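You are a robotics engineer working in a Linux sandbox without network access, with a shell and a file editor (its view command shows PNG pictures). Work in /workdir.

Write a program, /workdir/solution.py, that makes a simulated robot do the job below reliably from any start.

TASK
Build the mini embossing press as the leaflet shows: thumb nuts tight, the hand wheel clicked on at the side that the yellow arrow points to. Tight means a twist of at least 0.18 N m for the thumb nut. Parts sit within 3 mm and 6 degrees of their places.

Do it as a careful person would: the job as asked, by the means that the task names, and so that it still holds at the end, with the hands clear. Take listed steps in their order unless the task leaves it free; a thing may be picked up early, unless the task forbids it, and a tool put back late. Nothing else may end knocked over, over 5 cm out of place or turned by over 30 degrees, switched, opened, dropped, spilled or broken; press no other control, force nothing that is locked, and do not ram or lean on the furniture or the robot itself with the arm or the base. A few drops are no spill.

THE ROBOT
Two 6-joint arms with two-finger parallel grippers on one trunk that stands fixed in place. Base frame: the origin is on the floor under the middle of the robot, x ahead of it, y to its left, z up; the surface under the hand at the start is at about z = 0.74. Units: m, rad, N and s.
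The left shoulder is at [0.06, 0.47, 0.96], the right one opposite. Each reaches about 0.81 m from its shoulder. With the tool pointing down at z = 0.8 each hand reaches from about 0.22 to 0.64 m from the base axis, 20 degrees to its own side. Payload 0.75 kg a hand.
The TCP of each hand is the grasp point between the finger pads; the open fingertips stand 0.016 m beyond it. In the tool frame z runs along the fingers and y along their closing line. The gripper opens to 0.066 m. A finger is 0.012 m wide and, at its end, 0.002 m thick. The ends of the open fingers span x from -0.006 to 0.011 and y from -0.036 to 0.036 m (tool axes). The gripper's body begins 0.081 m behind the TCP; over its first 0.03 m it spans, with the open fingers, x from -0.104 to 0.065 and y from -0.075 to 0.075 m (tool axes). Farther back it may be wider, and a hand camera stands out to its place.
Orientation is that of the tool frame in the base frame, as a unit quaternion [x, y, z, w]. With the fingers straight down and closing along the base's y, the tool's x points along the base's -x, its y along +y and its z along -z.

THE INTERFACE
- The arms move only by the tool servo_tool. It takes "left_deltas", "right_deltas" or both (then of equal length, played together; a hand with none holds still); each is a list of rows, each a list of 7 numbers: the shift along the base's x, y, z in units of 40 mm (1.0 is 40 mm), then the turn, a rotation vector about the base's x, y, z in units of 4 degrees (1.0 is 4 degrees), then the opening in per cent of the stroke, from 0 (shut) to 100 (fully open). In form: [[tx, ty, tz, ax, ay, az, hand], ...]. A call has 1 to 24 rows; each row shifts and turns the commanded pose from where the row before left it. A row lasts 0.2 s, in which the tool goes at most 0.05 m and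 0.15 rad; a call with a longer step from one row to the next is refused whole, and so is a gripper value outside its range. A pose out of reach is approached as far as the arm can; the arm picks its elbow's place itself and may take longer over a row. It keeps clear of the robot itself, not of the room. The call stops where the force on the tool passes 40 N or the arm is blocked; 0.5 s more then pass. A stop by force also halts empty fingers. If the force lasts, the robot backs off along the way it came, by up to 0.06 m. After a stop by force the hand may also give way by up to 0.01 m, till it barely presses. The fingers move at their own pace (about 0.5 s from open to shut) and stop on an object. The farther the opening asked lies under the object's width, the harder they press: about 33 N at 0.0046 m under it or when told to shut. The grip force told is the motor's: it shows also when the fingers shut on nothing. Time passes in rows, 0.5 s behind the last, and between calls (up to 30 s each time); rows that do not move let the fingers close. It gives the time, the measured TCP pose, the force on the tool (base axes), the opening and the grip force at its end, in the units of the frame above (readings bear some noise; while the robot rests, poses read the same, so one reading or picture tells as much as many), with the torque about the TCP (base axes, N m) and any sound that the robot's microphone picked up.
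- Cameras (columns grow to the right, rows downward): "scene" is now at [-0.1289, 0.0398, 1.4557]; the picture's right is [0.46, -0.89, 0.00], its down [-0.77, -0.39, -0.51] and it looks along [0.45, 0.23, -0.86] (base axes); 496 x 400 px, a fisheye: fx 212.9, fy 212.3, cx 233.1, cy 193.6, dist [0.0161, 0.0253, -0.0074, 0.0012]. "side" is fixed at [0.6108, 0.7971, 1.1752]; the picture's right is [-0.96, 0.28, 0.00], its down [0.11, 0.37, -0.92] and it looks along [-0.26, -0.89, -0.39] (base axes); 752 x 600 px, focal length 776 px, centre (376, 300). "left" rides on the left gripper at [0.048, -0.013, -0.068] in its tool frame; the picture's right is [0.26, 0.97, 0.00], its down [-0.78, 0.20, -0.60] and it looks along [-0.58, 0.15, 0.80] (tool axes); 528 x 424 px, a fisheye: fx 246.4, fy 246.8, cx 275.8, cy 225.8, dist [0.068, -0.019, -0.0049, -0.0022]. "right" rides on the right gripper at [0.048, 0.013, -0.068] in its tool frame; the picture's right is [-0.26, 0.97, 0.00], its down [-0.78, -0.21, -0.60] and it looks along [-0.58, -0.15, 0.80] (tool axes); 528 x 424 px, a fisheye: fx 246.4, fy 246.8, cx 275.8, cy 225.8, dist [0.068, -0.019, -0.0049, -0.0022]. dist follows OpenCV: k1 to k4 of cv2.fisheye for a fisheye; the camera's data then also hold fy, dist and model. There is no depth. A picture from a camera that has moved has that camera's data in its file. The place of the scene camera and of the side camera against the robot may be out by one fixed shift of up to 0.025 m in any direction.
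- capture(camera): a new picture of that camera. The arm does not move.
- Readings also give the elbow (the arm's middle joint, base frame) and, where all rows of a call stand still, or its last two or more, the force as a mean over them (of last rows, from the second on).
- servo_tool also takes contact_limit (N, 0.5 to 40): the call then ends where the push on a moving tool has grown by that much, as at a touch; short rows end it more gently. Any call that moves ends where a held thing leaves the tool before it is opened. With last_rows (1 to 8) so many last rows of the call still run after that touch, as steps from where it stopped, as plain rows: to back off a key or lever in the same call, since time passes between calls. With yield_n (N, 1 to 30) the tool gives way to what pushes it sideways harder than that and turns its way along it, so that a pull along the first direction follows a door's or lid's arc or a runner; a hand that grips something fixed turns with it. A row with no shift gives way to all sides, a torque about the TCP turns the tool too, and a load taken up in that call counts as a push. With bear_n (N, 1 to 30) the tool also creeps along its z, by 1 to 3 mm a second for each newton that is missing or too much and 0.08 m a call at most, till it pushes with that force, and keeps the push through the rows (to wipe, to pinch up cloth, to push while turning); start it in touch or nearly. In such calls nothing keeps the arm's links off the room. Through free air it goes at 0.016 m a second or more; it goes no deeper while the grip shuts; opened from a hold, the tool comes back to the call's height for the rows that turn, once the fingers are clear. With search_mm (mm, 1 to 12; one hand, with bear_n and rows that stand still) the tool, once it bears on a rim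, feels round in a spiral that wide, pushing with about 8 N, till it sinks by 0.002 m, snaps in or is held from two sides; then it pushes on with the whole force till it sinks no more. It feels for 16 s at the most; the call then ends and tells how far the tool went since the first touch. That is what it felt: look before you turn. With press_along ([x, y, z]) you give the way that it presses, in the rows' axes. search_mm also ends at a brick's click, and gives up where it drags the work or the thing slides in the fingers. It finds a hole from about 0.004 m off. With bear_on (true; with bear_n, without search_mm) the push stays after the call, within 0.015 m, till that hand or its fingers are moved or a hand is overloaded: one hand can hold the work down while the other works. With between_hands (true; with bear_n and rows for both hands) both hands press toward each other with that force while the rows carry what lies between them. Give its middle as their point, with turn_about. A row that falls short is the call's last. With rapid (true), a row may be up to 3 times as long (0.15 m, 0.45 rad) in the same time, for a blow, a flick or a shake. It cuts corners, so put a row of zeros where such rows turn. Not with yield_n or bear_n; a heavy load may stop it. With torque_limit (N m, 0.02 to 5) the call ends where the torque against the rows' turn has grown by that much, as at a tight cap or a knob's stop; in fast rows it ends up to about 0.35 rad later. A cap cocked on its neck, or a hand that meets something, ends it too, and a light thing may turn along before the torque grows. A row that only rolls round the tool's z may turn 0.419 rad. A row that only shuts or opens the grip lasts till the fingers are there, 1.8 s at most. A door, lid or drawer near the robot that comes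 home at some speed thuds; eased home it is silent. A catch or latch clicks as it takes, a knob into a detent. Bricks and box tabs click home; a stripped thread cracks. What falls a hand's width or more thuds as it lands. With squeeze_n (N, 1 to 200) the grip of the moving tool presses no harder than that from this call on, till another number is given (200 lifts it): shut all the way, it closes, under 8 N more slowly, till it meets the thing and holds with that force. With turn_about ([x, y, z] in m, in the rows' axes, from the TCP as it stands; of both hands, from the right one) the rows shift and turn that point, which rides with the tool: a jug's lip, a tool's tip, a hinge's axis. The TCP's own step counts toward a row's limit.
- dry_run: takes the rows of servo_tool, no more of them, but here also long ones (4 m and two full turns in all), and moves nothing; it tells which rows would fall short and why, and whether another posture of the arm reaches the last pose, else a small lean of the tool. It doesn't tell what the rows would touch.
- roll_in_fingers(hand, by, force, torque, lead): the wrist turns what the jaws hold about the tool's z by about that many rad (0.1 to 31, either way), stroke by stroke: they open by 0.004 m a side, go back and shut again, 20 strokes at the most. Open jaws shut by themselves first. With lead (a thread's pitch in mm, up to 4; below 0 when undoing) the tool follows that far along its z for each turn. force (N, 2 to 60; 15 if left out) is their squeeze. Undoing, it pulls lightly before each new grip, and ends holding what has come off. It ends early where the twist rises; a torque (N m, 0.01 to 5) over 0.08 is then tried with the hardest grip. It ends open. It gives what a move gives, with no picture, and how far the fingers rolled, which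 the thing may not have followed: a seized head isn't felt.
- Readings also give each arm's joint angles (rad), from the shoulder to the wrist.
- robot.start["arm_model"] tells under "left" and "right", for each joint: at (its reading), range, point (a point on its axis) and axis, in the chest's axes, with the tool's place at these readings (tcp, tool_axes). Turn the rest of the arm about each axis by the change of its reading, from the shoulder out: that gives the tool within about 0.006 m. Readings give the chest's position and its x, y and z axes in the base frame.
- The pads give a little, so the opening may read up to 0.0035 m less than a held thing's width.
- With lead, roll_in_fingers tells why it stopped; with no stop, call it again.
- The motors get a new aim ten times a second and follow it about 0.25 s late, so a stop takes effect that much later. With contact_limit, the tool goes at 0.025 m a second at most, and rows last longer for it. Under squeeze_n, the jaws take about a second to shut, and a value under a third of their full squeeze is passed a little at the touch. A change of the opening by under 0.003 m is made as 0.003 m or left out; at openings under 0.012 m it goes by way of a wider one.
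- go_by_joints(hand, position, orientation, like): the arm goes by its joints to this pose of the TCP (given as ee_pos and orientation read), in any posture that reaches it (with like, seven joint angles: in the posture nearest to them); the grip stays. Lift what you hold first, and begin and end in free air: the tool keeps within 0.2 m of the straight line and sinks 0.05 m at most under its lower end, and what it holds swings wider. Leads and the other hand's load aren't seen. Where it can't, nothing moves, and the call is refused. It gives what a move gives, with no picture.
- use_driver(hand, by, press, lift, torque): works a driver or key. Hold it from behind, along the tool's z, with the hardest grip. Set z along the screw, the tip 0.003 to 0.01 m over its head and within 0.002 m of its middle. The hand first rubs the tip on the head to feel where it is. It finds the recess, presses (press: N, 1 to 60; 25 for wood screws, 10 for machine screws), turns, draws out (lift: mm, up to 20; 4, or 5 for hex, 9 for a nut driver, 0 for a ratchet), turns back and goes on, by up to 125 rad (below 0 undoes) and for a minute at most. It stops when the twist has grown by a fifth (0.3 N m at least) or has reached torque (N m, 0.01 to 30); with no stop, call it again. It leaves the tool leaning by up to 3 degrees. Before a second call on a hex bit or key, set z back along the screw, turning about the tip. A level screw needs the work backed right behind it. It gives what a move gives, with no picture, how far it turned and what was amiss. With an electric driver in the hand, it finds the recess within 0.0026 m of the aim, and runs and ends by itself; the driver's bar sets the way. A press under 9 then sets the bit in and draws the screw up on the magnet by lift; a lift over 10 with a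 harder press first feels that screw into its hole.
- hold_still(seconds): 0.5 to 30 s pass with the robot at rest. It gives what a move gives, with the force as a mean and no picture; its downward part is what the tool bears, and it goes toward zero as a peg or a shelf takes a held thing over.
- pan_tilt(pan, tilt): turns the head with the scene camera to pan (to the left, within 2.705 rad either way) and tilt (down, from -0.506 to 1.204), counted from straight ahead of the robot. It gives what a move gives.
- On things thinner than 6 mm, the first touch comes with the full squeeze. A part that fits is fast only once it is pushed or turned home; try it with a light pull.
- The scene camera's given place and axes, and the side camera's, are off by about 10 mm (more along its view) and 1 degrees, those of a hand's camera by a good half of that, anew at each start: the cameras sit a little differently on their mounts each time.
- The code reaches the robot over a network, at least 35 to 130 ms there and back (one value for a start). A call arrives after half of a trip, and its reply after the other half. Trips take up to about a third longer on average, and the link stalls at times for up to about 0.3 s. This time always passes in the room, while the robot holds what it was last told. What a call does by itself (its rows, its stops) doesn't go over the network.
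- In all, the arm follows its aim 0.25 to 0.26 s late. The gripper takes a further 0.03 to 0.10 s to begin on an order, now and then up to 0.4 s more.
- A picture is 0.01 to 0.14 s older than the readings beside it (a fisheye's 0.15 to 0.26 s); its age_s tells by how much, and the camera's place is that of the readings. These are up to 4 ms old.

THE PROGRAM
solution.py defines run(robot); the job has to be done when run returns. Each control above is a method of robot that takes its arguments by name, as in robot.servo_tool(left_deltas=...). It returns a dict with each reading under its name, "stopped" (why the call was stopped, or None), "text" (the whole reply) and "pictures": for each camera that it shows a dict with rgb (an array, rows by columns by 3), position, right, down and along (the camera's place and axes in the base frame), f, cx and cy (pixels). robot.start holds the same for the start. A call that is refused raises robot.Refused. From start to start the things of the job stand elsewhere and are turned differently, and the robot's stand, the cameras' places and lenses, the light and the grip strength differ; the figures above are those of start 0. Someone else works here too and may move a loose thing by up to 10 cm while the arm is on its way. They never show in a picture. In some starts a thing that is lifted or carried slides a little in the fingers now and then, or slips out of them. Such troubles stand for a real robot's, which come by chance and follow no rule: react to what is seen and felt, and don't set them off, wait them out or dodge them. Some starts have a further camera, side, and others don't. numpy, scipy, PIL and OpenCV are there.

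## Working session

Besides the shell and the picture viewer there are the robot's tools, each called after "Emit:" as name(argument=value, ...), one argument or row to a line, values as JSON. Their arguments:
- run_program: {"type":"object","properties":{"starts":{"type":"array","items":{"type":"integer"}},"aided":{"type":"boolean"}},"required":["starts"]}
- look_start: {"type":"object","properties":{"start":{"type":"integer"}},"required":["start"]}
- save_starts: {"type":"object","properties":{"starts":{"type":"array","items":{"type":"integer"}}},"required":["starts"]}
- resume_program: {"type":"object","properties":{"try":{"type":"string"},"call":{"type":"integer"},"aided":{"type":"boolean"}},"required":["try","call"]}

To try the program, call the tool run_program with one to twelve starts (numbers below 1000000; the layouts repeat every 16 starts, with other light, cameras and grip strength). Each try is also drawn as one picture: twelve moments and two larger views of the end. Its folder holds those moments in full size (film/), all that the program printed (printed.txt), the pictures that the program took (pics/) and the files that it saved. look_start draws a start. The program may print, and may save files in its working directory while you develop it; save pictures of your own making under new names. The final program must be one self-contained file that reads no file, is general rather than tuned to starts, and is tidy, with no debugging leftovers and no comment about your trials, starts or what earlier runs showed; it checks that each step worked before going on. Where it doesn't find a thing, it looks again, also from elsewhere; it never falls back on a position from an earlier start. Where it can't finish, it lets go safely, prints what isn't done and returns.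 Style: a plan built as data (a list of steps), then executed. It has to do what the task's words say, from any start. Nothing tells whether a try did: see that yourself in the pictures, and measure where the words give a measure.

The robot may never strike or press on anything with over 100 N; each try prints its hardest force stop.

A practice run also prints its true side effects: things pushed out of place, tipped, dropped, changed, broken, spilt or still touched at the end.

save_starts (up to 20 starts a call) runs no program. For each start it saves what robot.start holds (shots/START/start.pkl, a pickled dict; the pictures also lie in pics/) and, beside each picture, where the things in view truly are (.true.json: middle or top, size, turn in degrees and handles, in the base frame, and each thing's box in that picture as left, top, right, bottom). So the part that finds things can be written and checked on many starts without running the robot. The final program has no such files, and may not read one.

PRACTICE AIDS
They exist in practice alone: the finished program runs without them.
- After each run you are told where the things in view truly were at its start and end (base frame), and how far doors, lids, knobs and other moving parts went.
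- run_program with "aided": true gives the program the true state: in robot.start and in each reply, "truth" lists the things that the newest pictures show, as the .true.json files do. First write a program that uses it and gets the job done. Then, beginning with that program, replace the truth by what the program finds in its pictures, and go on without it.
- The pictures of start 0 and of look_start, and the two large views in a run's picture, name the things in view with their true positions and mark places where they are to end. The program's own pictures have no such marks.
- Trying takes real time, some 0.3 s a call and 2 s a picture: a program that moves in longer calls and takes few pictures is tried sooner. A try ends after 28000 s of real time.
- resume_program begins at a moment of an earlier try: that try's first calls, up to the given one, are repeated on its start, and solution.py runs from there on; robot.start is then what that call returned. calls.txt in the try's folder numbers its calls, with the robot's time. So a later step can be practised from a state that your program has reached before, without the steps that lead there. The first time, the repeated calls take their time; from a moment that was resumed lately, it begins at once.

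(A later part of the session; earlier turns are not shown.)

```bash
cd /workdir; cat src/a_geometry.py src/b_shapes.py
```

```text
import collections
import contextlib
import functools
import itertools

import cv2
import numpy as np
from scipy.spatial import cKDTree
from scipy.spatial.transform import Rotation

MM = 0.001
DEG = np.pi / 180
X, Y, Z = np.eye(3)
HANDS = ("left", "right")
BOARD_TOP = 0.749
TABLE_TOP = 0.740


# ---------------------------------------------------------------- rigid motions

def unit(v):
    v = np.asarray(v, float)
    return v / (np.linalg.norm(v, axis=-1, keepdims=True) + 1e-12)


def cross(a, b):
    return a[..., [1, 2, 0]] * b[..., [2, 0, 1]] - a[..., [2, 0, 1]] * b[..., [1, 2, 0]]


def dot(a, b):
    return (a * b).sum(-1)


def rot(v):
    """Rotation matrix of a rotation vector."""
    return cv2.Rodrigues(np.array(v, float))[0]


def rotvec(R):
    return Rotation.from_matrix(R).as_rotvec()


def pose(p=(0, 0, 0), R=None):
    T = np.eye(4)
    T[:3, 3] = p
    if R is not None:
        T[:3, :3] = R
    return T


def inv(T):
    return pose(-T[:3, 3] @ T[:3, :3], T[:3, :3].T)


def apply(T, points):
    return points @ T[:3, :3].T + T[:3, 3]


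def shifted(T, shift):
    return pose(T[:3, 3] + shift, T[:3, :3])


def backed(T, distance):
    return shifted(T, -T[:3, 2] * distance)


def nudged(T, step):
    """T shifted by step[:3] and turned about its own origin by step[3:], in world axes."""
    return pose(T[:3, 3] + step[:3], rot(step[3:]) @ T[:3, :3])


def between(A, B):
    """The step that nudges A into B."""
    return np.r_[B[:3, 3] - A[:3, 3], rotvec(B[:3, :3] @ A[:3, :3].T)]


def apart(A, B):
    """Distance and angle between two poses."""
    step = between(A, B)
    return np.linalg.norm(step[:3]), np.linalg.norm(step[3:])


def angle(a, b):
    return np.arccos(np.clip(dot(unit(a), unit(b)), -1, 1))


def turn_to(a, b):
    """The smallest rotation that takes direction a to direction b."""
    axis = cross(unit(a), unit(b))
    if np.linalg.norm(axis) < 1e-9:
        axis = cross(unit(a), np.eye(3)[np.argmin(np.abs(a))])
    return rot(unit(axis) * angle(a, b))


def sigmas(shift, turn):
    """Information matrix of a pose known to `shift` metres and `turn` radians."""
    return np.diag(1 / np.r_[np.ones(3) * shift, np.ones(3) * turn] ** 2)


# ---------------------------------------------------------------- shapes

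OUTER, ROUND, MARK, BLIND = range(4)
PLANES = 14


class Shape:
    """A rigid body, described in millimetres: sampled edges to look for in pictures,
    and convex solids that hide and bump into other things. It looks the same when turned about its axle.

    An edge sample has a point on the axis of its fillet, a tangent, the normals of
    the two faces that meet there, the fillet's radius and the colour it belongs to."""

    def __init__(self, colour, spacing=2.5, axle=0 * Z):
        self.colour, self.spacing, self.axle = colour, spacing, axle
        self.samples, self.solids = [], []

    def line(self, a, b, n1, n2, radius=0.0, kind=OUTER, colour=None):
        a, b, n1, n2 = (np.array(v, float) for v in (a, b, n1, n2))
        length = np.linalg.norm(b - a)
        count = max(1, int(length / self.spacing + 0.377))
        inset = (n1 + n2) * radius / (1 + dot(n1, n2)) if kind == OUTER else 0
        for t in (np.arange(count) + 0.5) / count:
            self.samples.append([*(a + (b - a) * t - inset), *unit(b - a), *n1, *n2, radius,
                                 length / count, kind, COLOURS.index(colour or self.colour)])

    def solid(self, normals, offsets, centre, reach):
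        pad = PLANES - len(offsets)
        self.solids.append((np.pad(np.array(normals, float), ((0, pad), (0, 0)), "edge"),
                            np.pad(np.array(offsets, float), (0, pad), "edge"), centre, reach))

    def block(self, low, high):
        low, high = np.array(low, float), np.array(high, float)
        self.solid(np.r_[np.eye(3), -np.eye(3)], np.r_[high, -low], (low + high) / 2,
                   np.linalg.norm(high - low) / 2)

    def prism(self, corners, axis, low, high, radius=0.0, kind=OUTER):
        """Edges of an extruded outline, given anticlockwise about the axis."""
        up, u, v = np.roll(np.eye(3), -axis, 0)
        points = [a * u + b * v for a, b in corners]
        ahead = points[1:] + points[:1]
        faces = [unit(cross(b - a, up)) for a, b in zip(points, ahead)]
        for a, b, face, before in zip(points, ahead, faces, faces[-1:] + faces[:-1]):
            trim = unit(b - a) * min(radius, np.linalg.norm(b - a) / 4)
            self.line(a + trim + up * low, b - trim + up * low, face, -up, radius, kind)
            self.line(a + trim + up * high, b - trim + up * high, face, up, radius, kind)
            if dot(face, before) < 0.5:
                convex = dot(cross(before, face), up) > 0
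                self.line(a + up * (low + radius), a + up * (high - radius), before, face,
                          radius * convex, kind)

    def box(self, low, high, radius=0.0, kind=OUTER):
        (x0, y0, z0), (x1, y1, z1) = low, high
        self.prism([(x0, y0), (x1, y0), (x1, y1), (x0, y1)], 2, z0, z1, radius, kind)
        self.block(low, high)

    def taper(self, low, high):
        """The solid between two level rectangles, each given as (z, x0, x1, y0, y1)."""
        a, b = (np.array([(x0, y0, z), (x1, y0, z), (x1, y1, z), (x0, y1, z)], float)
                for z, x0, x1, y0, y1 in (low, high))
        faces = unit(cross(np.roll(a, -1, 0) - a, b - a))
        for k in range(4):
            self.line(a[k], b[k], faces[k - 1], faces[k], kind=BLIND)
            self.line(b[k - 1], b[k], faces[k - 1], Z, kind=BLIND)
        centre = (a.mean(0) + b.mean(0)) / 2
        self.solid([*faces, Z, -Z], [*dot(faces, a), high[0], -low[0]], centre,
                   np.linalg.norm(np.r_[a, b] - centre, axis=1).max())

    def circle(self, centre, up, size, radius=0.0, kind=OUTER, colour=None):
        """The rim of a round face that looks along `up`, or a ring marked on that face."""
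        centre, up = np.array(centre, float), np.array(up, float)
        u = unit(cross(up, np.eye(3)[np.argmin(np.abs(up))]))
        v = cross(up, u)
        count = max(12, int(2 * np.pi * size / self.spacing + 0.377))
        for a in np.arange(count) * 2 * np.pi / count:
            out = u * np.cos(a) + v * np.sin(a)
            half = cross(up, out) * np.pi * size / count
            point = centre + out * size
            self.line(point - half, point + half, up if kind == MARK else out, up, radius, kind, colour)

    def rod(self, a, b, size, radius=0.0, ends=(True, True), colour=None):
        a, b = np.array(a, float), np.array(b, float)
        up = unit(b - a)
        for side in (X, -X):
            self.line(a + up * radius, b - up * radius, side, side, size, ROUND, colour)
        for centre, face, wanted in zip((a, b), (-up, up), ends):
            if wanted:
                self.circle(centre, face, size, radius, OUTER, colour)
        u = unit(cross(up, np.eye(3)[np.argmin(np.abs(up))]))
        sides = [rot(up * k * np.pi / 6) @ u for k in range(12)]
        self.solid(sides + [up, -up], [dot(n, a) + size * 0.97 for n in sides] + [dot(up, b), -dot(up, a)],
                   (a + b) / 2, np.hypot(size, np.linalg.norm(b - a) / 2))

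    def done(self):
        s = np.array(self.samples)
        self.point, self.tangent, self.n1, self.n2 = s[:, :3] * MM, s[:, 3:6], s[:, 6:9], s[:, 9:12]
        self.radius, self.length = s[:, 12] * MM, s[:, 13] * MM
        self.kind, self.paint = s[:, 14].astype(int), s[:, 15].astype(int)
        normals, offsets, centres, reaches = (np.array(v) for v in zip(*self.solids))
        self.convex = Solids(normals, offsets * MM, centres * MM, reaches * MM)
        hard = (self.kind != MARK) & (self.radius < 6 * MM)
        self.hull, self.girth = self.point[hard], self.radius[hard]
        self.middle = (self.hull.min(0) + self.hull.max(0)) / 2
        self.reach = (np.linalg.norm(self.hull - self.middle, axis=1) + self.girth).max()
        return self


class Solids:
    """A set of convex solids, each a list of planes with a sphere round it."""

    def __init__(self, normals, offsets, centres, reaches):
        self.normals, self.offsets, self.centres, self.reaches = normals, offsets, centres, reaches

    def moved(self, T, grow=0.0):
        normals = self.normals @ T[:3, :3].T
        return Solids(normals, self.offsets + normals @ T[:3, 3] + grow,
                      apply(T, self.centres), self.reaches + 2 * grow)

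    @staticmethod
    def joined(sets):
        return Solids(*(np.concatenate([getattr(s, field) for s in sets])
                        for field in ("normals", "offsets", "centres", "reaches")))

    def hit(self, eye, points):
        """For the ray from eye to each point, the share of its length at which it first meets a solid."""
        rays, to = points - eye, self.centres - eye
        along = unit(rays) @ to.T
        i, j = np.nonzero((dot(to, to) - along ** 2 < self.reaches ** 2) & (along > -self.reaches))
        slope = np.einsum("pkd,pd->pk", self.normals[j], rays[i])
        slope[np.abs(slope) < 1e-12] = 1e-12
        t = (self.offsets - self.normals @ eye)[j] / slope
        enter = np.where(slope < 0, t, 0).max(1, initial=0)
        leave = np.where(slope > 0, t, np.inf).min(1, initial=np.inf)
        first = np.full(len(points), np.inf)
        np.minimum.at(first, i, np.where(enter < leave, enter, np.inf))
        return first

    def contain(self, points):
        return (np.einsum("skd,...d->...sk", self.normals, points) <= self.offsets).all(-1).any(-1)

    def distance(self, points, girth, limit):
        """The least distance from the points (balls of that girth) to the solids, at most limit."""
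        girth = np.broadcast_to(girth, len(points))
        gap2 = dot(points, points)[:, None] - 2 * points @ self.centres.T + dot(self.centres, self.centres)
        i, j = np.nonzero(gap2 < (self.reaches + limit + girth[:, None]) ** 2)
        outside = np.einsum("pkd,pd->pk", self.normals[j], points[i]) - self.offsets[j]
        return (outside.max(1, initial=-1) - girth[i]).min(initial=limit)
# ---------------------------------------------------------------- the parts, in millimetres

# Each colour as logarithms of red / green, blue / green and brightness, against the grey board:
# their means, their spreads and their correlations.
PALETTE = {
    "teal": ((-0.70, 0.01, -0.40), (0.096, 0.022, 0.26), (-0.21, -0.18, 0.12)),
    "cream": ((0.01, -0.09, 0.17), (0.066, 0.032, 0.22), (-0.75, -0.65, 0.54)),
    "brass": ((0.26, -0.90, -0.66), (0.090, 0.220, 0.31), (-0.70, -0.74, 0.52)),
    "pink": ((0.69, 0.26, -0.35), (0.110, 0.058, 0.36), (0.55, -0.45, 0.10)),
    "black": ((0.04, 0.00, -1.05), (0.038, 0.025, 0.33), (0.10, -0.14, -0.10)),
    "steel": ((0.04, 0.00, -0.18), (0.169, 0.024, 0.33), (0.19, -0.39, -0.03)),
    "yellow": ((0.05, -0.84, 0.01), (0.059, 0.143, 0.20), (-0.77, -0.34, 0.37)),
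    "wood": ((0.18, -0.31, -0.10), (0.054, 0.041, 0.24), (-0.66, -0.61, 0.49)),
    "board": ((0.00, 0.00, 0.07), (0.021, 0.012, 0.17), (0.20, -0.28, -0.14)),
    "glare": ((-0.10, -0.01, 0.25), (0.030, 0.030, 0.10), (0.00, 0.00, 0.00)),
    "blush": ((0.12, 0.18, 0.08), (0.150, 0.040, 0.15), (0.30, -0.70, -0.10)),
    "wall": ((0.86, 0.11, -0.64), (0.063, 0.032, 0.24), (-0.20, -0.55, 0.24)),
}
COLOURS = list(PALETTE)
# What a colour may be taken for in shade or glare, and how much that still counts.
MISTAKEN = (("pink", "wall", 0.35), ("brass", "yellow", 0.5), ("brass", "wood", 0.1), ("brass", "cream", 0.1),
            ("cream", "glare", 1.0), ("steel", "glare", 0.5), ("pink", "blush", 1.0))
SIDES = (-1, 1)
STUDS = [(i * 27, j * 48) for j in SIDES for i in SIDES]
STUD_TOP = 95.3
PLATE = np.array([86, 68]) * MM


def rounded(x, y, r):
    """Outline of a rectangle with round corners."""
    return [(sx * (x - r) + r * np.cos(a), sy * (y - r) + r * np.sin(a))
            for k, (sx, sy) in enumerate(((1, 1), (-1, 1), (-1, -1), (1, -1)))
            for a in (k + np.linspace(0, 1, 5)) * np.pi / 2]


def board_shape():
    """Origin on top, in the middle."""
    s = Shape("board", 8)
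    s.box((-160, -330, -9), (160, 330, 0))
    return s.done()


def furniture_shape():
    """The table and the beam that carries the arms, in the robot's frame."""
    s = Shape("wood", 5000)
    s.box((150, -1000, 700), (1200, 1000, TABLE_TOP / MM))
    s.box((-200, -700, 700), (150, 700, 900))
    return s.done()


def cradles_shape():
    """The wooden rails on the board, in the board's frame."""
    s = Shape("wood", 4)
    for side in SIDES:
        for x, y, dx, dy, height in ((85, -160 + side * 26, 35, 4, 17), (-101 + side * 17, 195, 3, 30, 7),
                                     (-101 + side * 17, -185, 3, 30, 7), (-25 + side * 25, -273, 3, 14, 9)):
            s.box((x - dx, y - dy, 0), (x + dx, y + dy, height))
    return s.done()


def leaflet_shape():
    s = Shape("cream", 10)
    s.box((0, -210, 0), (1, 210, 297))
    return s.done()


def base_shape():
    """Origin on top of the plate. The arrow points along -y."""
    s = Shape("teal", 4)
    s.prism(rounded(86, 68, 10), 2, -15.5, 0, 1.5)
    s.block((-85, -67, -15.5), (85, 67, 0))
    for x, y in STUDS:
        s.rod((x, y, 0), (x, y, STUD_TOP - 1), 3, 0, (True, False), "steel")
        s.circle((x, y, STUD_TOP), Z, 3, 1.2, colour="steel")
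    for x in (-65, -33, 33, 65):
        s.rod((x, 0, 0), (x, 0, 16), 4, 1.2, colour="steel")
    arrow = [(5.1, -33.8), (5.1, -47.8), (12.6, -47.8), (0, -63.1), (-12.6, -47.8), (-5.1, -47.8), (-5.1, -33.8)]
    for a, b in zip(arrow, arrow[1:] + arrow[:1]):
        s.line((a[0] - 63, a[1], 0), (b[0] - 63, b[1], 0), Z, Z, 0, MARK, "yellow")
    return s.done()


def frame_shape():
    s = Shape("teal", 3)
    x, y, z, slot, floor = 36.9, 9.1, 78, 6.44, 14
    s.prism([(0, -x), (z, -x), (z, -slot), (floor, -slot), (floor, slot), (z, slot), (z, x), (0, x)], 1, -y, y, 1)
    s.block((-x, -y, 0), (-slot, y, z))
    s.block((slot, -y, 0), (x, y, z))
    s.block((-slot, -y, 0), (slot, y, floor))
    for side in SIDES:
        s.circle((side * 27, 0, z), Z, 3.65, kind=MARK)
        s.circle((side * 27, 0, 0), -Z, 3.65, kind=MARK)
    return s.done()


def block_shape():
    s = Shape("brass", 1.8)
    s.box((-5.85, -9.55, -12.25), (5.85, 9.55, 12.25), 0.6)
    s.box((-10.3, 9.55, -8.2), (10.3, 11.96, 8.2), 0.6)
    s.box((-10.3, -11.96, -8.2), (10.3, -9.55, 8.2), 0.6)
    return s.done()


def bed_shape():
    s = Shape("cream", 3)
    s.box((-29, -26, 0), (29, 26, 35.7), 2)
    for side in SIDES:
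        s.circle((side * 16, 0, 35.7), Z, 4.5, kind=MARK)
        s.circle((side * 16, 0, 0), -Z, 4.5, kind=MARK)
    return s.done()


def roller_shape(colour, shafts, spigot=None):
    s = Shape(colour, axle=Y)
    s.rod(-Y * 33.7, Y * 33.7, 16, 0.7)
    for side, end in zip((-Y, Y), shafts):
        s.rod(side * 33.7, side * 38, 8.5, 0.3, (False, True), "steel")
        s.rod(side * 38, side * end, 5.92, 0.4, (False, True), "steel")
    if spigot:
        s.rod(-Y * shafts[0], -Y * spigot, 4.35, 0.5, (False, True))
    return s.done()


def bridge_shape():
    s = Shape("cream", 3)
    s.prism(rounded(37.2, 58.3, 5.4), 2, 0, 10, 1.2)
    s.block((-37.2, -58.3, 0), (37.2, 58.3, 10))
    s.box((-6.6, -14.9, 7), (6.6, 14.9, 24.7), 2)
    for side in SIDES:
        s.box((-5.65, side * 48 - 7.7, -19), (5.65, side * 48 + 7.7, 2), 0.7)
    for x, y in STUDS:
        s.circle((x, y, 10), Z, 3.6, kind=MARK)
        s.circle((x, y, 0), -Z, 3.6, kind=MARK)
    return s.done()


def nut_shape():
    s = Shape("pink", 2, axle=Z)
    s.rod(-Z * 3.2, Z * 7.5, 12.5)
    s.rod(-Z * 7.5, -Z * 3.2, 7, 0.3, (True, False))
    for side in (Z, -Z):
        s.circle(side * 7.5, side, 2.95, kind=MARK)
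    return s.done()


def wheel_shape():
    """Origin at the mouth of the bore, which opens towards +y."""
    s = Shape("pink", axle=Y)
    s.rod(-Y * 28, -Y * 8.1, 26.7, 0.5)
    s.rod(-Y * 8.1, 0 * Y, 11, 0.5, (False, True))
    s.circle(0 * Y, Y, 4.76, kind=MARK)
    return s.done()


def finger_shape():
    """The finger on the tool's +y side, with the gripper shut."""
    s = Shape("black", 4)
    cuts = ((16, -1, 9.5, 0, 2), (0, -6.5, 12, 1.7, 9), (-20, -14, 16, 3.7, 17), (-38, -21, 22, 5.1, 25.5),
            (-52, -26, 30, 6.1, 27), (-74, -22, 22, 7.5, 27))
    for end, root in zip(cuts, cuts[1:]):
        s.taper(root, end)
    return s.done()


def palm_shape():
    """The left gripper behind its fingers; the right one is its mirror image."""
    s = Shape("black", 12)
    for low, high in (((-19, -76, -98), (19, 76, -74)), ((-38, -22, -132), (14, 22, -86)),
                      ((-114, -23, -135), (-38, 23, -95)), ((19, -29, -92), (62, -3, -72)),
                      ((-42, -42, -230), (42, 42, -132))):
        s.box(low, high)
    return s.done()


def forearm_shape():
    """Origin at the wrist, x away from the elbow."""
    s = Shape("black", 25)
    s.box((-330, -38, -38), (35, 38, 38))
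    return s.done()


SHAPES = dict(furniture=furniture_shape(), board=board_shape(), cradles=cradles_shape(), leaflet=leaflet_shape(), base=base_shape(),
              frame=frame_shape(), block=block_shape(), bed=bed_shape(), rubber=roller_shape("black", (56, 56)),
              steel=roller_shape("steel", (63.6, 56), 76.2), bridge=bridge_shape(), nut=nut_shape(),
              wheel=wheel_shape(), finger=finger_shape(), palm=palm_shape(), forearm=forearm_shape())
```

```bash
cd /workdir; cat src/c_vision.py src/d_arm.py
```

```text
# ---------------------------------------------------------------- pictures

USUAL_GREY = np.array([175.0, 158, 155])
GRAZING = 0.12


def tones(rgb, grey):
    logs = np.log((rgb / grey * 170 + 8) / 178)
    return np.stack([logs[..., 0] - logs[..., 1], logs[..., 2] - logs[..., 1], logs.mean(-1)], -1)


def unclipped(rgb, grey):
    """Make up for burnt-out channels from the next cooler one, as on a cream surface."""
    for k, warmth in ((1, 1.09), (0, 1.0)):
        guess = rgb[..., k + 1] * (warmth * grey[k] / grey[k + 1])
        rgb[..., k] += np.maximum(guess - rgb[..., k], 0) * np.clip((rgb[..., k] - 244) / 8, 0, 1)
    return rgb


def told_camera(picture):
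    axes = np.array([picture["right"], picture["down"], picture["along"]]).T
    return pose(picture["position"], Rotation.from_matrix(axes).as_matrix())


class View:
    """One picture with the camera's lens, and its pose T as far as it is known."""

    size = 6

    def __init__(self, picture, arm=None):
        self.image = np.ascontiguousarray(picture["rgb"], np.uint8)
        self.focal = np.array([picture["f"], picture.get("fy", picture["f"])])
        self.centre = np.array([picture["cx"], picture["cy"]])
        self.dist = picture.get("dist") if picture.get("model") == "fisheye" else None
        lit = cv2.morphologyEx((self.smooth().max(2) > 9).astype(np.uint8), cv2.MORPH_OPEN, np.ones((5, 5)))
        disc = cv2.fillConvexPoly(np.zeros_like(lit), cv2.convexHull(cv2.findNonZero(lit)), 1)
        self.valid = cv2.erode(disc, np.ones((9, 9)), borderValue=0) > 0
        self.T, self.arm, self.hiders = told_camera(picture), arm, []
        self.info = sigmas(0.2 * MM, 0.05 * DEG)
        if arm:
            self.q = arm.joints(self.T @ inv(arm.mount))
            self.T = arm.camera(self.q)
        self.sort_colours(arm.grey if arm else USUAL_GREY)

    def smooth(self):
        return cv2.GaussianBlur(self.image.astype(np.float32), (0, 0), 0.8)

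    def sort_colours(self, grey):
        """Work out how likely each pixel is to show each colour of the palette."""
        seen, odds = tones(unclipped(self.smooth(), grey), grey.astype(np.float32)), []
        for mean, spread, (a, b, c) in PALETTE.values():
            root = np.linalg.cholesky(np.array([[1, a, b], [a, 1, c], [b, c, 1]]) * np.outer(spread, spread))
            off = cv2.transform(seen, np.linalg.solve(root, np.c_[np.eye(3), np.negative(mean)]))
            odds.append((1 + dot(off, off) / 8) ** -5.5 / np.float32(np.linalg.det(root)))
        scale = 255 / sum(odds)
        for colour, other, share in MISTAKEN:
            odds[COLOURS.index(colour)] += share * odds[COLOURS.index(other)]
        self.odds = np.stack([(p * scale).astype(np.uint8) for p in odds], -1)

    def tie(self):
        """How far the view is from where its arm's readings put it."""
        return between(self.arm.camera(self.q), self.T), [(self, np.eye(6)), (self.arm, -self.arm.sway(self.q))]

    def move(self, step):
        self.T = nudged(self.T, step)

    def bent(self, theta):
        if self.dist is None:
            return np.tan(theta)
        k, t2 = self.dist, theta * theta
        return theta * (1 + t2 * (k[0] + t2 * (k[1] + t2 * (k[2] + t2 * k[3]))))

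    def pixels(self, local):
        off = np.hypot(local[..., 0], local[..., 1]) + 1e-12
        theta = np.arctan2(off, local[..., 2])
        bent = np.where(theta < 1.35, self.bent(np.minimum(theta, 1.35)), 10)
        return local[..., :2] * (bent / off)[..., None] * self.focal + self.centre

    def project(self, points):
        return self.pixels((points - self.T[:3, 3]) @ self.T[:3, :3])

    def rays(self, pixels):
        """Unit rays through the pixels, in the camera's axes."""
        flat = (pixels - self.centre) / self.focal
        off = np.linalg.norm(flat, axis=-1) + 1e-12
        table = np.linspace(0, 1.35, 600)
        theta = np.interp(off, self.bent(table), table)
        return np.concatenate([flat * (np.sin(theta) / off)[..., None], np.cos(theta)[..., None]], -1)

    def cell(self, pixels):
        """Row and column of the nearest pixel in the picture."""
        u = np.clip(pixels, 0, np.array(self.valid.shape[::-1]) - 1).round().astype(int)
        return u[..., 1], u[..., 0]

    def sees(self, points, others=()):
        """Which of the points are in the picture, with nothing in front of them."""
        seen = self.valid[self.cell(self.project(points))]
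        hiders = self.hiders + [other.solids(0.3 * MM) for other in others]
        if hiders:
            seen[seen] = Solids.joined(hiders).hit(self.T[:3, 3], points[seen]) > 1
        return seen

    def sample(self, pixels):
        u = pixels.astype(np.float32)
        return cv2.remap(self.image, u[..., 0], u[..., 1], cv2.INTER_LINEAR,
                         borderMode=cv2.BORDER_REPLICATE).astype(np.float32)

    def chance(self, pixels, paint):
        """How likely the pixels are to show those colours."""
        return self.odds[(*self.cell(pixels), paint)] / 255


class Body:
    """A shape at a pose T. In a fit it is tied to `prior` as strongly as `info` says, and takes its riders along."""

    size = 6

    def __init__(self, kind, T, info=None):
        self.kind, self.shape, self.T, self.prior, self.info = kind, SHAPES[kind], T, T, info
        self.carrier, self.riders = None, []

    def loosen(self, shift, turn):
        self.prior, self.info = self.T, sigmas(shift, turn)
        return self

    def tie(self):
        return between(self.prior, self.T), [(self, np.eye(6))]

    def put(self, T):
        for rider in self.riders:
            rider.T = T @ inv(self.T) @ rider.T
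        self.T = T

    def move(self, step):
        axle = self.T[:3, :3] @ self.shape.axle
        self.put(nudged(self.T, step - np.r_[0 * Z, axle * (axle @ step[3:])]))

    def ride(self, carrier):
        if self.carrier:
            self.carrier.riders.remove(self)
        self.carrier = carrier
        if carrier:
            carrier.riders.append(self)

    def solids(self, grow=0.0):
        return self.shape.convex.moved(self.T, grow)

    def hull(self):
        return apply(self.T, self.shape.hull)

    def middle(self):
        return apply(self.T, self.shape.middle)


def outline(view, body):
    """The edge samples of a body that face the camera: their numbers, their places
    in the body's frame, their outward directions and whether they lie on its silhouette."""
    s = body.shape
    sight = s.point - apply(inv(body.T), view.T[:3, 3])
    look = unit(sight)
    face1, face2 = -dot(s.n1, look), -dot(s.n2, look)
    side = cross(s.tangent, look)
    slant = np.linalg.norm(side, axis=1)
    side /= slant[:, None] + 1e-9
    rod = s.kind == ROUND
    ridge = unit(s.n1 + s.n2)
    side *= np.where(rod, s.n1[:, 0], np.sign(dot(side, ridge)))[:, None]
    sine = np.clip(s.radius / (np.linalg.norm(sight, axis=1) * slant + 1e-9), 0, 0.9)[:, None]
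    side = side * np.sqrt(1 - sine ** 2) - unit(look - s.tangent * dot(look, s.tangent)[:, None]) * sine
    flatter, fuller = np.minimum(face1, face2), np.maximum(face1, face2)
    rim = ((flatter <= GRAZING) & (fuller > 2 * GRAZING)) | rod
    crease = flatter > np.where(s.kind == MARK, 0.25, GRAZING)
    k = np.nonzero((rim | crease) & (slant > 0.25) & (s.kind != BLIND))[0]
    out = np.where(rim[:, None], side, ridge)[k]
    return k, s.point[k] + out * s.radius[k, None], out, rim[k]


class Edges:
    """The edges of one body as seen in one view."""

    def __init__(self, view, body, others=()):
        self.view, self.body = view, body
        k, place, out, rim = outline(view, body)
        world, eye = apply(body.T, place), view.T[:3, 3]
        lifted = world + out @ body.T[:3, :3].T * 0.5 * MM
        keep = body.solids(-0.25 * MM).hit(eye, lifted) > 1
        facing = keep.sum()
        keep &= view.sees(lifted + unit(eye - lifted) * 1.5 * MM, [other for other in others if other is not body])
        self.hidden = facing - keep.sum()
        self.k, self.place, self.out, self.rim = k[keep], place[keep], out[keep], rim[keep]
        self.weight = self.strength = self.share = self.offset = np.zeros(len(self.k))

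    def search(self, reach):
        """Look across each predicted edge for the nearest good edge in the picture."""
        view, s, k = self.view, self.body.shape, self.k
        if not len(k):
            return
        R = self.body.T[:3, :3]
        world = apply(self.body.T, self.place)
        self.pixels = pixels = view.project(world)
        run = view.project(world + s.tangent[k] @ R.T * s.length[k, None]) - pixels
        along = unit(run)
        across = along[:, ::-1] * [1, -1]
        across *= np.where(dot(across, view.project(world + self.out @ R.T * MM) - pixels) < 0, -1, 1)[:, None]
        pitch = 0.5 if reach <= 6 else 1.0
        lead = int(1 / pitch)
        steps = np.arange(-reach - 1 - pitch, reach + 1 + 1.5 * pitch, pitch)
        line = pixels[:, None] + across[:, None] * steps[:, None]
        profile = sum(view.sample(line + along[:, None] * t) for t in (-1.2, 0, 1.2)) / 3
        rise = profile[:, 2 * lead:] - profile[:, :-2 * lead]
        level = profile[:, lead:-lead].mean(2) + 30
        slope = np.sqrt(dot(rise, rise) / 3 + dot(rise, rise) - rise.sum(2) ** 2 / 3)
        left, peak, right = slope[:, :-2], slope[:, 1:-1], slope[:, 2:]
        steps, line = steps[lead + 1:-lead - 1], line[:, lead + 1:-lead - 1]
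        contrast = (peak / level[:, 1:-1]) ** 2
        paint = s.paint[k, None]
        inner, outer = (view.chance(line + across[:, None] * t, paint) for t in (-2, 2))
        fits = np.where(self.rim[:, None], (0.1 + 0.9 * inner) * (1 - 0.4 * outer),
                        0.6 * (0.1 + 0.9 * np.maximum(inner, outer)))
        fits = np.where(paint == COLOURS.index("steel"), 0.7, fits)
        good = contrast / (contrast + 0.06 ** 2) * contrast ** 0.15 * fits * ((peak >= left) & (peak > right))
        best = (good / (1 + (steps / (0.6 * reach)) ** 2)).argmax(1)
        at = np.arange(len(k)), best
        bend = np.minimum(left[at] - 2 * peak[at] + right[at], -1e-6)
        self.offset = steps[best] + pitch * np.clip(0.5 * (left[at] - right[at]) / bend, -0.5, 0.5)
        found = pixels + across * self.offset[:, None]
        self.found = found
        self.plane = unit(cross(view.rays(found), view.rays(found + along / 2)))
        sharp = self.rim | (s.kind[k] == MARK)
        self.share = np.minimum(np.linalg.norm(run, axis=1) / 4, 1) \
            * np.where(sharp, 1, np.where(s.radius[k] > 0.8 * MM, 0.05, 0.25))
        self.strength = np.minimum(good[at] / 0.3, 1)
        self.weight = self.share * self.strength

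    def errors(self):
        """Distances in pixels from the edges found, and how they change as the points move."""
        world = apply(self.body.T, self.place)
        sight = world - self.view.T[:3, 3]
        slope = self.plane @ self.view.T[:3, :3].T * (self.view.focal[0] / np.linalg.norm(sight, axis=1))[:, None]
        return dot(slope, sight), slope, world

    def support(self):
        """How much of the expected outline is there, how much was expected, and how much is hidden."""
        if not len(self.k):
            return 0.0, 0.0, 0.0
        return ((self.weight / (1 + (self.errors()[0] / 1.2) ** 4)).sum(), self.share.sum(),
                self.hidden * self.share.mean())


def settle(sightings, free, scale):
    """One robust Gauss-Newton step of the free views, bodies and arms."""
    ends = np.cumsum([thing.size for thing in free])
    slot = {thing: slice(end - thing.size, end) for thing, end in zip(free, ends)}
    H, g = np.zeros((ends[-1],) * 2), np.zeros(ends[-1])

    def add(error, weighted, parts):
        parts = [(slot[thing], J) for thing, J in parts if thing in slot]
        for own, J in parts:
            left = weighted(J.T)
            g[own] += left @ error
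            for other, K in parts:
                H[own, other] += left @ K

    for thing in free:
        error, parts = thing.tie()
        add(error, lambda Jt: Jt @ thing.info, parts)
    for seen in sightings:
        if len(seen.k):
            error, slope, world = seen.errors()
            weight = seen.weight / (1 + (error / scale) ** 2) ** 2 / max(0.6, scale / 2) ** 2
            add(error, lambda Jt: Jt * weight,
                [(thing, sign * np.hstack([slope, cross(world - thing.T[:3, 3], slope)]))
                 for thing, sign in ((seen.body, 1), (seen.body.carrier, 1), (seen.view, -1)) if thing in slot])
    step = -np.linalg.solve(H, g)
    for thing in free:
        thing.move(step[slot[thing]])


def fit(views, bodies, free, reaches, others=()):
    """Move the free views, bodies and arms until the bodies' edges match the pictures."""
    for reach in reaches:
        sightings = [Edges(view, body, others) for view in views for body in bodies]
        for seen in sightings:
            seen.search(reach)
        for scale in (0.7, 0.4, 0.3):
            settle(sightings, free, max(reach * scale, 0.9))
    return sightings


def match(sightings, body=None):
    """The share of the expected edges that are there, counted cautiously when few are in view."""
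    found, expected, hidden = sum((np.array(seen.support()) for seen in sightings if body in (None, seen.body)),
                                  np.zeros(3))
    return found / max(expected + 3, 0.25 * hidden)
# ---------------------------------------------------------------- one arm's geometry

TOOL_AT_ZERO = np.array([[0.0, 0, 1], [0, 1, 0], [-1, 0, 0]])
DOWN = np.diag([-1.0, 1, -1])
ERROR_SIGMAS = np.r_[[0.01, 0.01, 0.01, 0.06, 0.06, 0.02], [0.025, 0.025, 0.012], [0.005, 0.005, 0.08],
                     [0.008] * 3, [0.008] * 3]


def about(axis, a):
    """Rotation matrices about a coordinate axis, for an angle or an array of them."""
    a = np.asarray(a, float)
    R = np.zeros(a.shape + (3, 3))
    i, j = (axis + 1) % 3, (axis + 2) % 3
    R[..., axis, axis] = 1
    R[..., i, i] = R[..., j, j] = np.cos(a)
    R[..., j, i] = np.sin(a)
    R[..., i, j] = -np.sin(a)
    return R


def told_pose(reply, hand):
    return pose(reply[hand + "_ee_pos"], Rotation.from_quat(reply[hand + "_orientation"]).as_matrix())


class Arm:
    """Six joints: waist, shoulder, elbow, and a wrist that rolls, pitches and rolls.

    `chain` and `joints` convert between joint angles and the pose that the robot tells.
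    `tool` and `solve` do the same for the true pose in the world, using `error`: the joints'
    offsets, a shift and turn of the arm's foot, and a shift and turn of the camera on its mount.
    These are learnt from the pictures of the survey."""

    size = len(ERROR_SIGMAS)
    info = np.diag(1 / ERROR_SIGMAS ** 2)

    def __init__(self, start, hand):
        model = start["arm_model"][hand]
        used = [i for i, (low, high) in enumerate(model["range"]) if high > low]
        points = np.array(model["point"])[used]
        self.limits = np.array(model["range"])[used]
        self.sense = np.sign(model["axis"][used[0]][2])
        self.shoulder = points[1] + start["chest position"]
        upper = points[2] - points[1]
        self.upper, self.fore = np.linalg.norm(upper), np.linalg.norm(points[4] - points[2])
        self.hand = np.linalg.norm(model["tcp"] - points[4])
        heading = about(2, self.sense * model["at"][used[0]]) @ X
        self.crook = np.arctan2(upper @ heading, upper[2]) - model["at"][used[1]]
        self.side = 1 if hand == "left" else -1
        self.mount = pose(np.array([47.52, -12.56 * self.side, -67.82]) * MM,
                          about(2, (90 - 14.81 * self.side) * DEG) @ about(0, -36.63 * DEG))
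        self.error = np.zeros(self.size)
        self.grey = USUAL_GREY

    def chain(self, q, places=False):
        waist = about(2, self.sense * q[0])
        fore = waist @ about(1, q[1] + q[2] - np.pi / 2)
        rolled = fore @ about(0, self.sense * q[3])
        R = rolled @ about(1, q[4]) @ about(0, self.sense * q[5]) @ TOOL_AT_ZERO
        elbow = self.shoulder + waist @ about(1, q[1] + self.crook) @ Z * self.upper
        wrist = elbow + fore[:, 0] * self.fore
        T = pose(wrist + R[:, 2] * self.hand, R)
        if not places:
            return T
        axes = np.array([Z * self.sense, waist[:, 1], waist[:, 1], fore[:, 0] * self.sense,
                         rolled[:, 1], R[:, 2] * self.sense])
        return T, np.array([self.shoulder, self.shoulder, elbow, wrist, wrist, wrist]), axes

    def jacobian(self, q):
        T, places, axes = self.chain(q, True)
        return np.vstack([cross(axes, T[:3, 3] - places).T, axes.T])

    def joints(self, T):
        """Joint angles for one told pose or many, elbow up and wrist pitched down; NaN out of reach."""
        R = T[..., :3, :3]
        wrist = T[..., :3, 3] - R[..., 2] * self.hand - self.shoulder
        heading = np.arctan2(wrist[..., 1], wrist[..., 0])
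        span = np.linalg.norm(wrist, axis=-1)
        with np.errstate(invalid="ignore"):
            lift = np.arccos((span ** 2 + self.upper ** 2 - self.fore ** 2) / (2 * span * self.upper))
            bend = np.arccos((span ** 2 - self.upper ** 2 - self.fore ** 2) / (2 * self.upper * self.fore))
        lean = np.arccos(wrist[..., 2] / span) - lift
        fore = about(2, heading) @ about(1, lean + bend - np.pi / 2)
        W = np.swapaxes(fore, -1, -2) @ R @ TOOL_AT_ZERO.T
        return np.stack([self.sense * heading, lean - self.crook, bend + self.crook,
                         self.sense * np.arctan2(W[..., 1, 0], -W[..., 2, 0]),
                         np.arccos(np.clip(W[..., 0, 0], -1, 1)),
                         self.sense * np.arctan2(W[..., 0, 1], W[..., 0, 2])], -1)

    def foot(self, error):
        R = rot(error[9:12])
        return pose(self.shoulder + error[6:9] - R @ self.shoulder, R)

    def tool(self, q, error=None):
        error = self.error if error is None else error
        return self.foot(error) @ self.chain(q + error[:6])

    def solve(self, T):
        return self.joints(inv(self.foot(self.error)) @ T) - self.error[:6]

    def eye(self, error=None):
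        """The camera's pose in the tool's frame."""
        return nudged(self.mount, (self.error if error is None else error)[12:])

    def camera(self, q, error=None):
        return self.tool(q, error) @ self.eye(error)

    def comfort(self, q):
        """How far (rad) the joints are from their stops, a straight elbow and a straight wrist."""
        room = np.minimum(q - self.limits[:, 0], self.limits[:, 1] - q).min(-1)
        room = np.minimum(room, np.minimum(q[..., 2] - self.crook - 0.35, q[..., 4] - 0.2))
        return np.nan_to_num(np.minimum(room, 1.75 - np.abs(q[..., 3])), nan=-1)

    def sway(self, q):
        """How the camera's pose changes with `error`."""
        foot = self.foot(self.error)
        _, places, axes = self.chain(q + self.error[:6], True)
        places, axes, at = apply(foot, places), axes @ foot[:3, :3].T, self.camera(q)[:3, 3]
        J = np.zeros((6, self.size))
        J[:, :6] = np.vstack([cross(axes, at - places).T, axes.T])
        J[:, 6:12] = np.eye(6)
        J[:3, 9:12] = cross(np.eye(3), at - places[0]).T
        J[:3, 12:15] = J[3:, 15:] = self.tool(q)[:3, :3]
        return J

    def tie(self):
        return self.error, [(self, np.eye(self.size))]

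    def move(self, step):
        self.error = self.error + step
```

```bash
cd /workdir; cat src/e_hand.py src/f_search.py
```

```text
# ---------------------------------------------------------------- driving one arm

DEAD_BAND = np.array([2.0, 14.0, 5.5, 2.5, 3.5, 2.5]) * 1e-3
RECOIL = np.array([10.0, 6, 9, 21, 9, 19]) * 1e-3
STIFFNESS = np.array([45.0, 265, 227, 10, 37, 10])
SAG = 0.045
OPEN, BERTH = 66 * MM, 5 * MM
ROW_SHIFT, ROW_TURN = 0.048, 0.145
MIRROR = np.diag([1.0, -1, 1, 1])


def eased(rows):
    """Shares of a way at the end of each row, for a move that would take that many rows at full speed."""
    speeds = np.r_[0.5, np.ones(int(rows)), 0.6, 0.25]
    return np.cumsum(speeds) / speeds.sum()


class Bulk:
    """Several bodies taken as one, to tell clearances. Those in `swollen` count as larger by BERTH."""

    def __init__(self, bodies, swollen=()):
        self.solids = Solids.joined([body.solids(BERTH * (body in swollen)) for body in bodies])
        self.points = np.concatenate([body.hull() for body in bodies])
        self.girth = np.concatenate([body.shape.girth + BERTH * (body in swollen) for body in bodies])

    def clearance(self, other, T, limit):
        """The gap between this bulk and another placed at T, at most limit."""
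        return min(self.solids.distance(apply(T, other.points), other.girth, limit),
                   other.solids.distance(apply(inv(T), self.points), self.girth, limit))


class Hand(Arm):
    """An arm with its gripper, and what has been asked of them.

    `q` is where the joints are and `want` where they should be. The motors are sent to `aim`,
    which leads `want` by the sag and by `slack`, the part of the friction's dead band taken up."""

    def __init__(self, start, name):
        super().__init__(start, name)
        self.name = name
        self.bias, self.snaps = np.zeros(6), 0
        self.read(start)
        self.want = self.q
        self.slack = np.zeros(6)
        self.aim = self.q - self.sag(self.q)
        self.opening = OPEN
        self.load = None
        self.grasp = self.meant = self.hop = self.way_out = self.clear_at = None

    def read(self, reply):
        self.told = told_pose(reply, self.name)
        self.q = self.joints(nudged(self.told, self.bias))
        self.gap = reply[self.name + "_finger_gap"]
        self.twist = -self.told[:3, 2] @ reply[self.name + "_moment"]

    def reread(self, q):
        """Take over the posture that comes with a picture, and learn from it the bias of the other readings."""
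        self.snaps += 1
        self.bias += (between(self.told, self.chain(q)) - self.bias) / min(self.snaps, 12)
        self.want, self.q = self.want + q - self.q, q
        self.carry()

    @property
    def T(self):
        return self.tool(self.q)

    def carry(self):
        if self.load:
            self.load.put(self.T @ self.grasp)

    def loosen_load(self, shift, turn):
        """Let a fit slide and turn the load between the pads, but hardly out of their plane."""
        slip = self.grasp @ inv(self.meant)
        load, T = self.load, self.T
        load.prior = T @ pose(slip[:3, 3] * [1, 0, 1], about(1, rotvec(slip[:3, :3])[1])) @ self.meant
        at_pads = np.eye(6)
        at_pads[:3, 3:] = cross(np.eye(3), T[:3, 3] - load.T[:3, 3]).T
        at_pads = np.kron(np.eye(2), T[:3, :3].T) @ at_pads
        load.info = at_pads.T @ sigmas([shift, 0.4 * MM, shift], [0.4 * DEG, turn, 0.4 * DEG]) @ at_pads

    def gripper(self, T, gap):
        """The two fingers and the palm, with the tool at T."""
        out = pose(Y * gap / 2)
        return [Body("finger", T @ out), Body("finger", T @ MIRROR @ out),
                Body("palm", T if self.side > 0 else T @ MIRROR)]

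    @functools.lru_cache(None)
    def bulk(self, gap):
        return Bulk(self.gripper(np.eye(4), gap))

    def forearm(self, q):
        """The forearm's pose."""
        _, places, axes = self.chain(q + self.error[:6], True)
        along = axes[3] * self.sense
        return self.foot(self.error) @ pose(places[3], np.c_[along, axes[1], cross(along, axes[1])])

    def bodies(self):
        return self.gripper(self.T, self.gap) + [Body("forearm", self.forearm(self.q))]

    def sag(self, q):
        reach = np.linalg.norm((self.chain(q)[:3, 3] - self.shoulder)[:2])
        return np.array([0, SAG * reach, 0, 0, 0, 0])

    def rows_to(self, aim, pace=1):
        """Rows that take the command to these joint angles."""
        step = between(self.chain(self.aim), self.chain(aim))
        self.aim = aim
        count = int(max(np.linalg.norm(step[:3]) / ROW_SHIFT, np.linalg.norm(step[3:]) / ROW_TURN) / pace) + 1
        row = np.r_[step[:3] / 0.04, step[3:] / (4 * DEG)] / count
        return [row.tolist() + [float(100 * np.clip(self.opening / OPEN, 0, 1))]] * count

    def rows(self, path, pace=1):
        """Rows that lead the joints along the path, crossing the dead band where a joint turns back."""
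        rows = []
        for q in path:
            step = q - self.want
            slack = np.where(np.abs(step) > 2e-4, np.sign(step) * DEAD_BAND, self.slack)
            rows += self.rows_to(self.aim + step + slack - self.slack - self.sag(q) + self.sag(self.want), pace)
            self.want, self.slack = q, slack
        return rows

    def easing(self):
        """Rows that take all strain off the joints without moving them."""
        aim = self.aim + self.q - self.want - self.slack
        self.want, self.slack = self.q, np.zeros(6)
        start = self.aim
        return [row for share in eased(np.abs(aim - start).max() / 0.03) for row in self.rows_to(start + (aim - start) * share)]

    def forget_aim(self):
        """After a stop the robot commands the pose that it has."""
        self.want, self.slack, self.aim = self.q, self.sag(self.q), self.q

    def give(self, q, force, torque=(0, 0, 0)):
        """How far the joints must be asked beyond q for the tool to push and twist that hard."""
        return self.jacobian(q).T @ np.r_[force, torque] / STIFFNESS

    def trim(self, miss, lever, tolerance):
        """The joint step that best makes up for a small miss of the point at `lever` from the TCP.
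        A joint that would have to turn back is used only if that is worth its uncertain dead band."""
        J = self.jacobian(self.q + self.error[:6])
        J[:3] += cross(J[3:].T, lever).T
        J, miss = J / tolerance[:, None], miss / tolerance
        best, least = np.zeros(6), miss @ miss
        for used in itertools.product((0, 1), repeat=5):
            K = J * np.r_[1, used]
            step = np.linalg.solve(K.T @ K + np.eye(6) / 0.03 ** 2, K.T @ miss)
            doubt = (0.15 * np.abs(np.sign(step) * DEAD_BAND - self.slack) + 3e-4) * (step != 0)
            cost = ((J @ step - miss) ** 2).sum() + ((J * doubt) ** 2).sum()
            if cost < least:
                best, least = step, cost
        return best

    def ramp(self, start, end):
        """A short, slow path from one posture to another."""
        return [start + (end - start) * share for share in eased(np.abs(end - start).max() / 0.02)]

    def swing(self, start, end, shift=0.034, turn=0.12):
        """A path from one posture to another, straight in joint space and gentle at its ends."""
        marks = [self.chain(start + (end - start) * t) for t in np.linspace(0, 1, 7)]
        moves = np.array([apart(a, b) for a, b in zip(marks, marks[1:])])
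        return [start + (end - start) * t for t in eased((moves / [shift, turn]).max() * 6)]

    def line(self, start, end, shift=0.008, turn=0.06):
        """A path of the true tool from one pose to another, straight in space."""
        step = between(start, end)
        rows = max(np.linalg.norm(step[:3]) / shift, np.linalg.norm(step[3:]) / turn)
        return list(self.solve(np.array([nudged(start, step * t) for t in eased(rows)])))

    def swoop(self, start, end):
        """A path by way of one pose to another. Every joint is drawn back at the first,
        so that friction holds them all alike at the second."""
        first, last = self.solve(start), self.solve(end)
        recoil = np.sign(last - first + 5e-4) * RECOIL
        return self.line(self.tool(self.want), start, 12 * MM) \
            + [first - recoil * share for share in (1, 1, 0.6, 0.25)] + self.line(start, end, 3 * MM)

    def leaning(self, x, y, z, heading, tilt, veer=0):
        """Poses whose camera looks along `heading` and whose fingers lean away from the shoulder, or `veer` off that."""
        x, y, z, heading, tilt, veer = np.broadcast_arrays(x, y, z, heading, tilt, veer)
        out = np.arctan2(y - self.shoulder[1], x - self.shoulder[0]) + veer
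        T = np.tile(np.eye(4), x.shape + (1, 1))
        T[..., :3, :3] = about(2, out) @ about(1, -tilt) @ about(2, heading - out) @ DOWN
        T[..., :3, 3] = np.stack([x, y, z], -1)
        return T
# ---------------------------------------------------------------- finding things in pictures

KIT = dict(leaflet=1, frame=2, bridge=1, bed=2, wheel=1, nut=4, block=2, rubber=1, steel=1)
UPRIGHT = np.eye(3)
ON_SIDE, ON_END, UPSIDE_DOWN = about(0, np.pi / 2), about(1, np.pi / 2), about(0, np.pi)
# For each kind: the ways it may lie, each with the turns (degrees) to try about the vertical.
HALF_TURN, FULL_TURN = range(0, 180, 30), range(0, 360, 30)
POSTURES = dict(
    base=[(UPRIGHT, range(0, 180, 20))],
    board=[(UPRIGHT, range(0, 180, 6))],
    leaflet=[(about(1, 29 * DEG), range(-28, 29, 4))],
    frame=[(UPRIGHT, HALF_TURN), (ON_SIDE, FULL_TURN), (ON_END, FULL_TURN)],
    bridge=[(UPRIGHT, HALF_TURN), (about(1, 0.3), FULL_TURN), (about(1, 0.6), FULL_TURN), (about(0, 0.25), FULL_TURN)],
    bed=[(UPRIGHT, range(0, 180, 22)), (ON_SIDE, HALF_TURN), (ON_END, HALF_TURN)],
    wheel=[(UPRIGHT, FULL_TURN), (ON_SIDE, [0]), (ON_SIDE.T, [0])],
    nut=[(UPRIGHT, [0]), (ON_SIDE, FULL_TURN)],
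    block=[(UPRIGHT, HALF_TURN), (ON_SIDE, HALF_TURN), (ON_END, HALF_TURN)],
    rubber=[(UPRIGHT, range(0, 180, 20))],
    steel=[(UPRIGHT, range(0, 360, 20))],
)
CELL = 4 * MM
GUESSED = sigmas([0.02, 0.02, 0.008], [0.2, 0.2, 0.5])
SEEN, SURE, CLEARLY_SEEN, BEYOND_DOUBT = 0.45, 0.55, 0.72, 0.85
# Things that look much the same when turned about, and how they are then turned.
NEAR_TWINS = dict(base=pose(R=about(2, np.pi)), steel=pose(R=about(2, np.pi)),
                  wheel=pose(-36 * MM * Y, about(2, np.pi)), nut=pose(4.3 * MM * Z, UPSIDE_DOWN))


def ground(low, high, z):
    """A level lattice of points."""
    axes = np.arange(low[0], high[0], CELL), np.arange(low[1], high[1], CELL), [z]
    return np.stack(np.meshgrid(*axes, indexing="ij"), -1)[:, :, 0]


def rotations_of(kind, postures=POSTURES):
    return [about(2, turn * DEG) @ R for R, turns in postures[kind] for turn in turns]


def lying(kind, R, place, level=BOARD_TOP):
    """The pose of a part that lies at a level with this rotation, its middle over this place."""
    shape = SHAPES[kind]
    lowest = (shape.hull @ R[2] - shape.girth).min()
    level = TABLE_TOP if kind in ("board", "leaflet") else level
    return pose(np.r_[(place - R @ shape.middle)[:2], level - lowest], R)


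def agreement(views, lattice, colour, known):
    """How well the views agree that each point has this colour. Close to the leaflet they cannot tell."""
    points = lattice.reshape(-1, 3)
    votes, voters = np.full(len(points), 0.05 * np.log(0.1)), np.full(len(points), 0.05)
    for view in views:
        weight = view.sees(points, known) / (1 + (np.linalg.norm(points - view.T[:3, 3], axis=1) / 0.35) ** 2)
        votes += weight * np.log(0.1 + 0.9 * view.chance(view.project(points), COLOURS.index(colour)))
        voters += weight
    for leaflet in (thing for thing in known if thing.kind == "leaflet"):
        depth, across, _ = apply(inv(leaflet.T), points).T
        votes[(depth > -25 * MM) & (np.abs(across) < 0.25)] = -np.inf
    return np.exp(votes / voters).reshape(lattice.shape[:2])


def guesses_at(kind, views, low, high, known, count, level=BOARD_TOP):
    """The poses in which a part would best fill the space that has its colour, and no more than that."""
    shape = SHAPES[kind]
    rotations = rotations_of(kind)
    top = level + 16 * MM if kind in ("base", "leaflet") else Body(kind, lying(kind, rotations[0], Z, level)).hull()[:, 2].max()
    lattices = [ground(low, high, level + share * (top - level)) for share in (0.2, 0.5, 0.8)]
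    slices = [agreement(views, lattice, shape.colour, known) for lattice in lattices]
    half = (int(shape.reach / CELL) + 3) * CELL
    scores = []
    for R in rotations:
        solids = shape.convex.moved(lying(kind, R, np.zeros(3), level), 1.5 * MM if kind != "leaflet" else CELL)
        cuts = [solids.contain(ground([-half] * 2, [half + CELL / 2] * 2, lattice[0, 0, 2])) for lattice in lattices]
        cores = np.array(cuts, float)
        rims = np.array([cv2.dilate(core, np.ones((7, 7))) for core in cores]) * (1 - cores.max(0))
        kernels = cores / cores.sum() - 0.7 * rims / rims.sum()
        scores.append(sum(cv2.filter2D(cut, -1, kernel) for cut, kernel in zip(slices, kernels)))
    scores, ups, guesses = np.array(scores), np.array(rotations)[:, 2], []
    while len(guesses) < count and scores.max() > 0.05:
        k, i, j = np.unravel_index(scores.argmax(), scores.shape)
        guesses.append(Body(kind, lying(kind, rotations[k], lattices[0][i, j], level), GUESSED))
        near = np.linalg.norm(lattices[0] - lattices[0][i, j], axis=-1) < 0.6 * shape.reach
        scores[:, near] *= np.where(ups @ ups[k] > 0.999, 0.85, 0.95)[:, None]
        scores[k, near] = 0
    return guesses


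def clearest(views, body, known, count):
    """The views that show most of a body."""
    def shown(view):
        return view.sees(body.hull()[::5], known).sum() / np.linalg.norm(view.T[:3, 3] - body.middle()) ** 2
    return [view for view in sorted(views, key=shown, reverse=True)[:count] if shown(view) > 0]


def confirm(body, views, known):
    """Fit a guess to the pictures, and tell how well it matches them."""
    views = clearest(views, body, known, 4)
    wide = np.clip(body.shape.reach / MM / 4, 6, 20)
    for reaches in ((wide, wide * 0.7, 4), (wide * 0.7, 4, 3, 2)):
        quality = match(fit(views, [body] + body.riders, [body], reaches, known + body.riders)) if views else 0
        if quality < SURE / 2:
            break
    return quality


def plausible(body, known):
    """A part cannot be sunk into the table, the base or another part, nor be one of those drawn on the leaflet."""
    if body.kind not in KIT or body.kind == "leaflet":
        return True
    points, girth, core = body.hull(), body.shape.girth, body.solids().centres[0]
    return (points[:, 2] - girth).min() > TABLE_TOP - 6 * MM and not any(
        thing.solids().distance(points, girth, 1) < 3 * MM if thing.kind == "leaflet" else thing.solids().contain(core)
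        for thing in known if thing.kind in (*KIT, "base"))


def right_way_round(body, views, known):
    """A body or its near twin: the one with more edges that are there, and fewer that are not."""
    def evidence(rival):
        sightings = fit(views, [rival], [rival.loosen(5 * MM, 0.1)], (4, 3, 2), known)
        return sum(np.dot(seen.support(), [1, -0.6, 0]) for seen in sightings)

    if body.kind not in NEAR_TWINS:
        return body
    views = clearest(views, body, known, 8)
    return max(body, Body(body.kind, body.T @ NEAR_TWINS[body.kind]), key=evidence)


def best_of(guesses, views, known):
    """How well the best of these guesses matches the pictures, and that guess."""
    tried = [(confirm(guess, views, known), guess) for guess in guesses]
    return max((pair for pair in tried if plausible(pair[1], known)), key=lambda pair: pair[0], default=(0, None))


def all_postures(body, level):
    """Guesses that the thing in a body's place lies some other way."""
    return [Body(body.kind, lying(body.kind, R, body.middle(), level), GUESSED) for R in rotations_of(body.kind)]


def search(kind, views, areas, known):
    """The best match for a kind of thing, if there is a good one. The areas, each given by two corners and
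    a level, are searched in turn. Where the best guess is a doubtful one, every other posture is tried in its place."""
    best, least = None, SURE
    for low, high, level in areas:
        quality, body = best_of(guesses_at(kind, views, low, high, known, 14, level), views, known)
        if kind in KIT and 0.4 < quality < BEYOND_DOUBT:
            quality, body = best_of([body] + all_postures(body, level), views, known)
        if quality > least:
            best, least = body, quality + 0.05
        if quality > CLEARLY_SEEN:
            break
    return best


def find(kind, count, views, areas, known):
    """Up to `count` things of a kind, besides those known."""
    found = []
    for _ in range(count):
        body = search(kind, views, areas, known + found)
        if body is None:
            break
        found.append(right_way_round(body, views, known + found))
    return found
```

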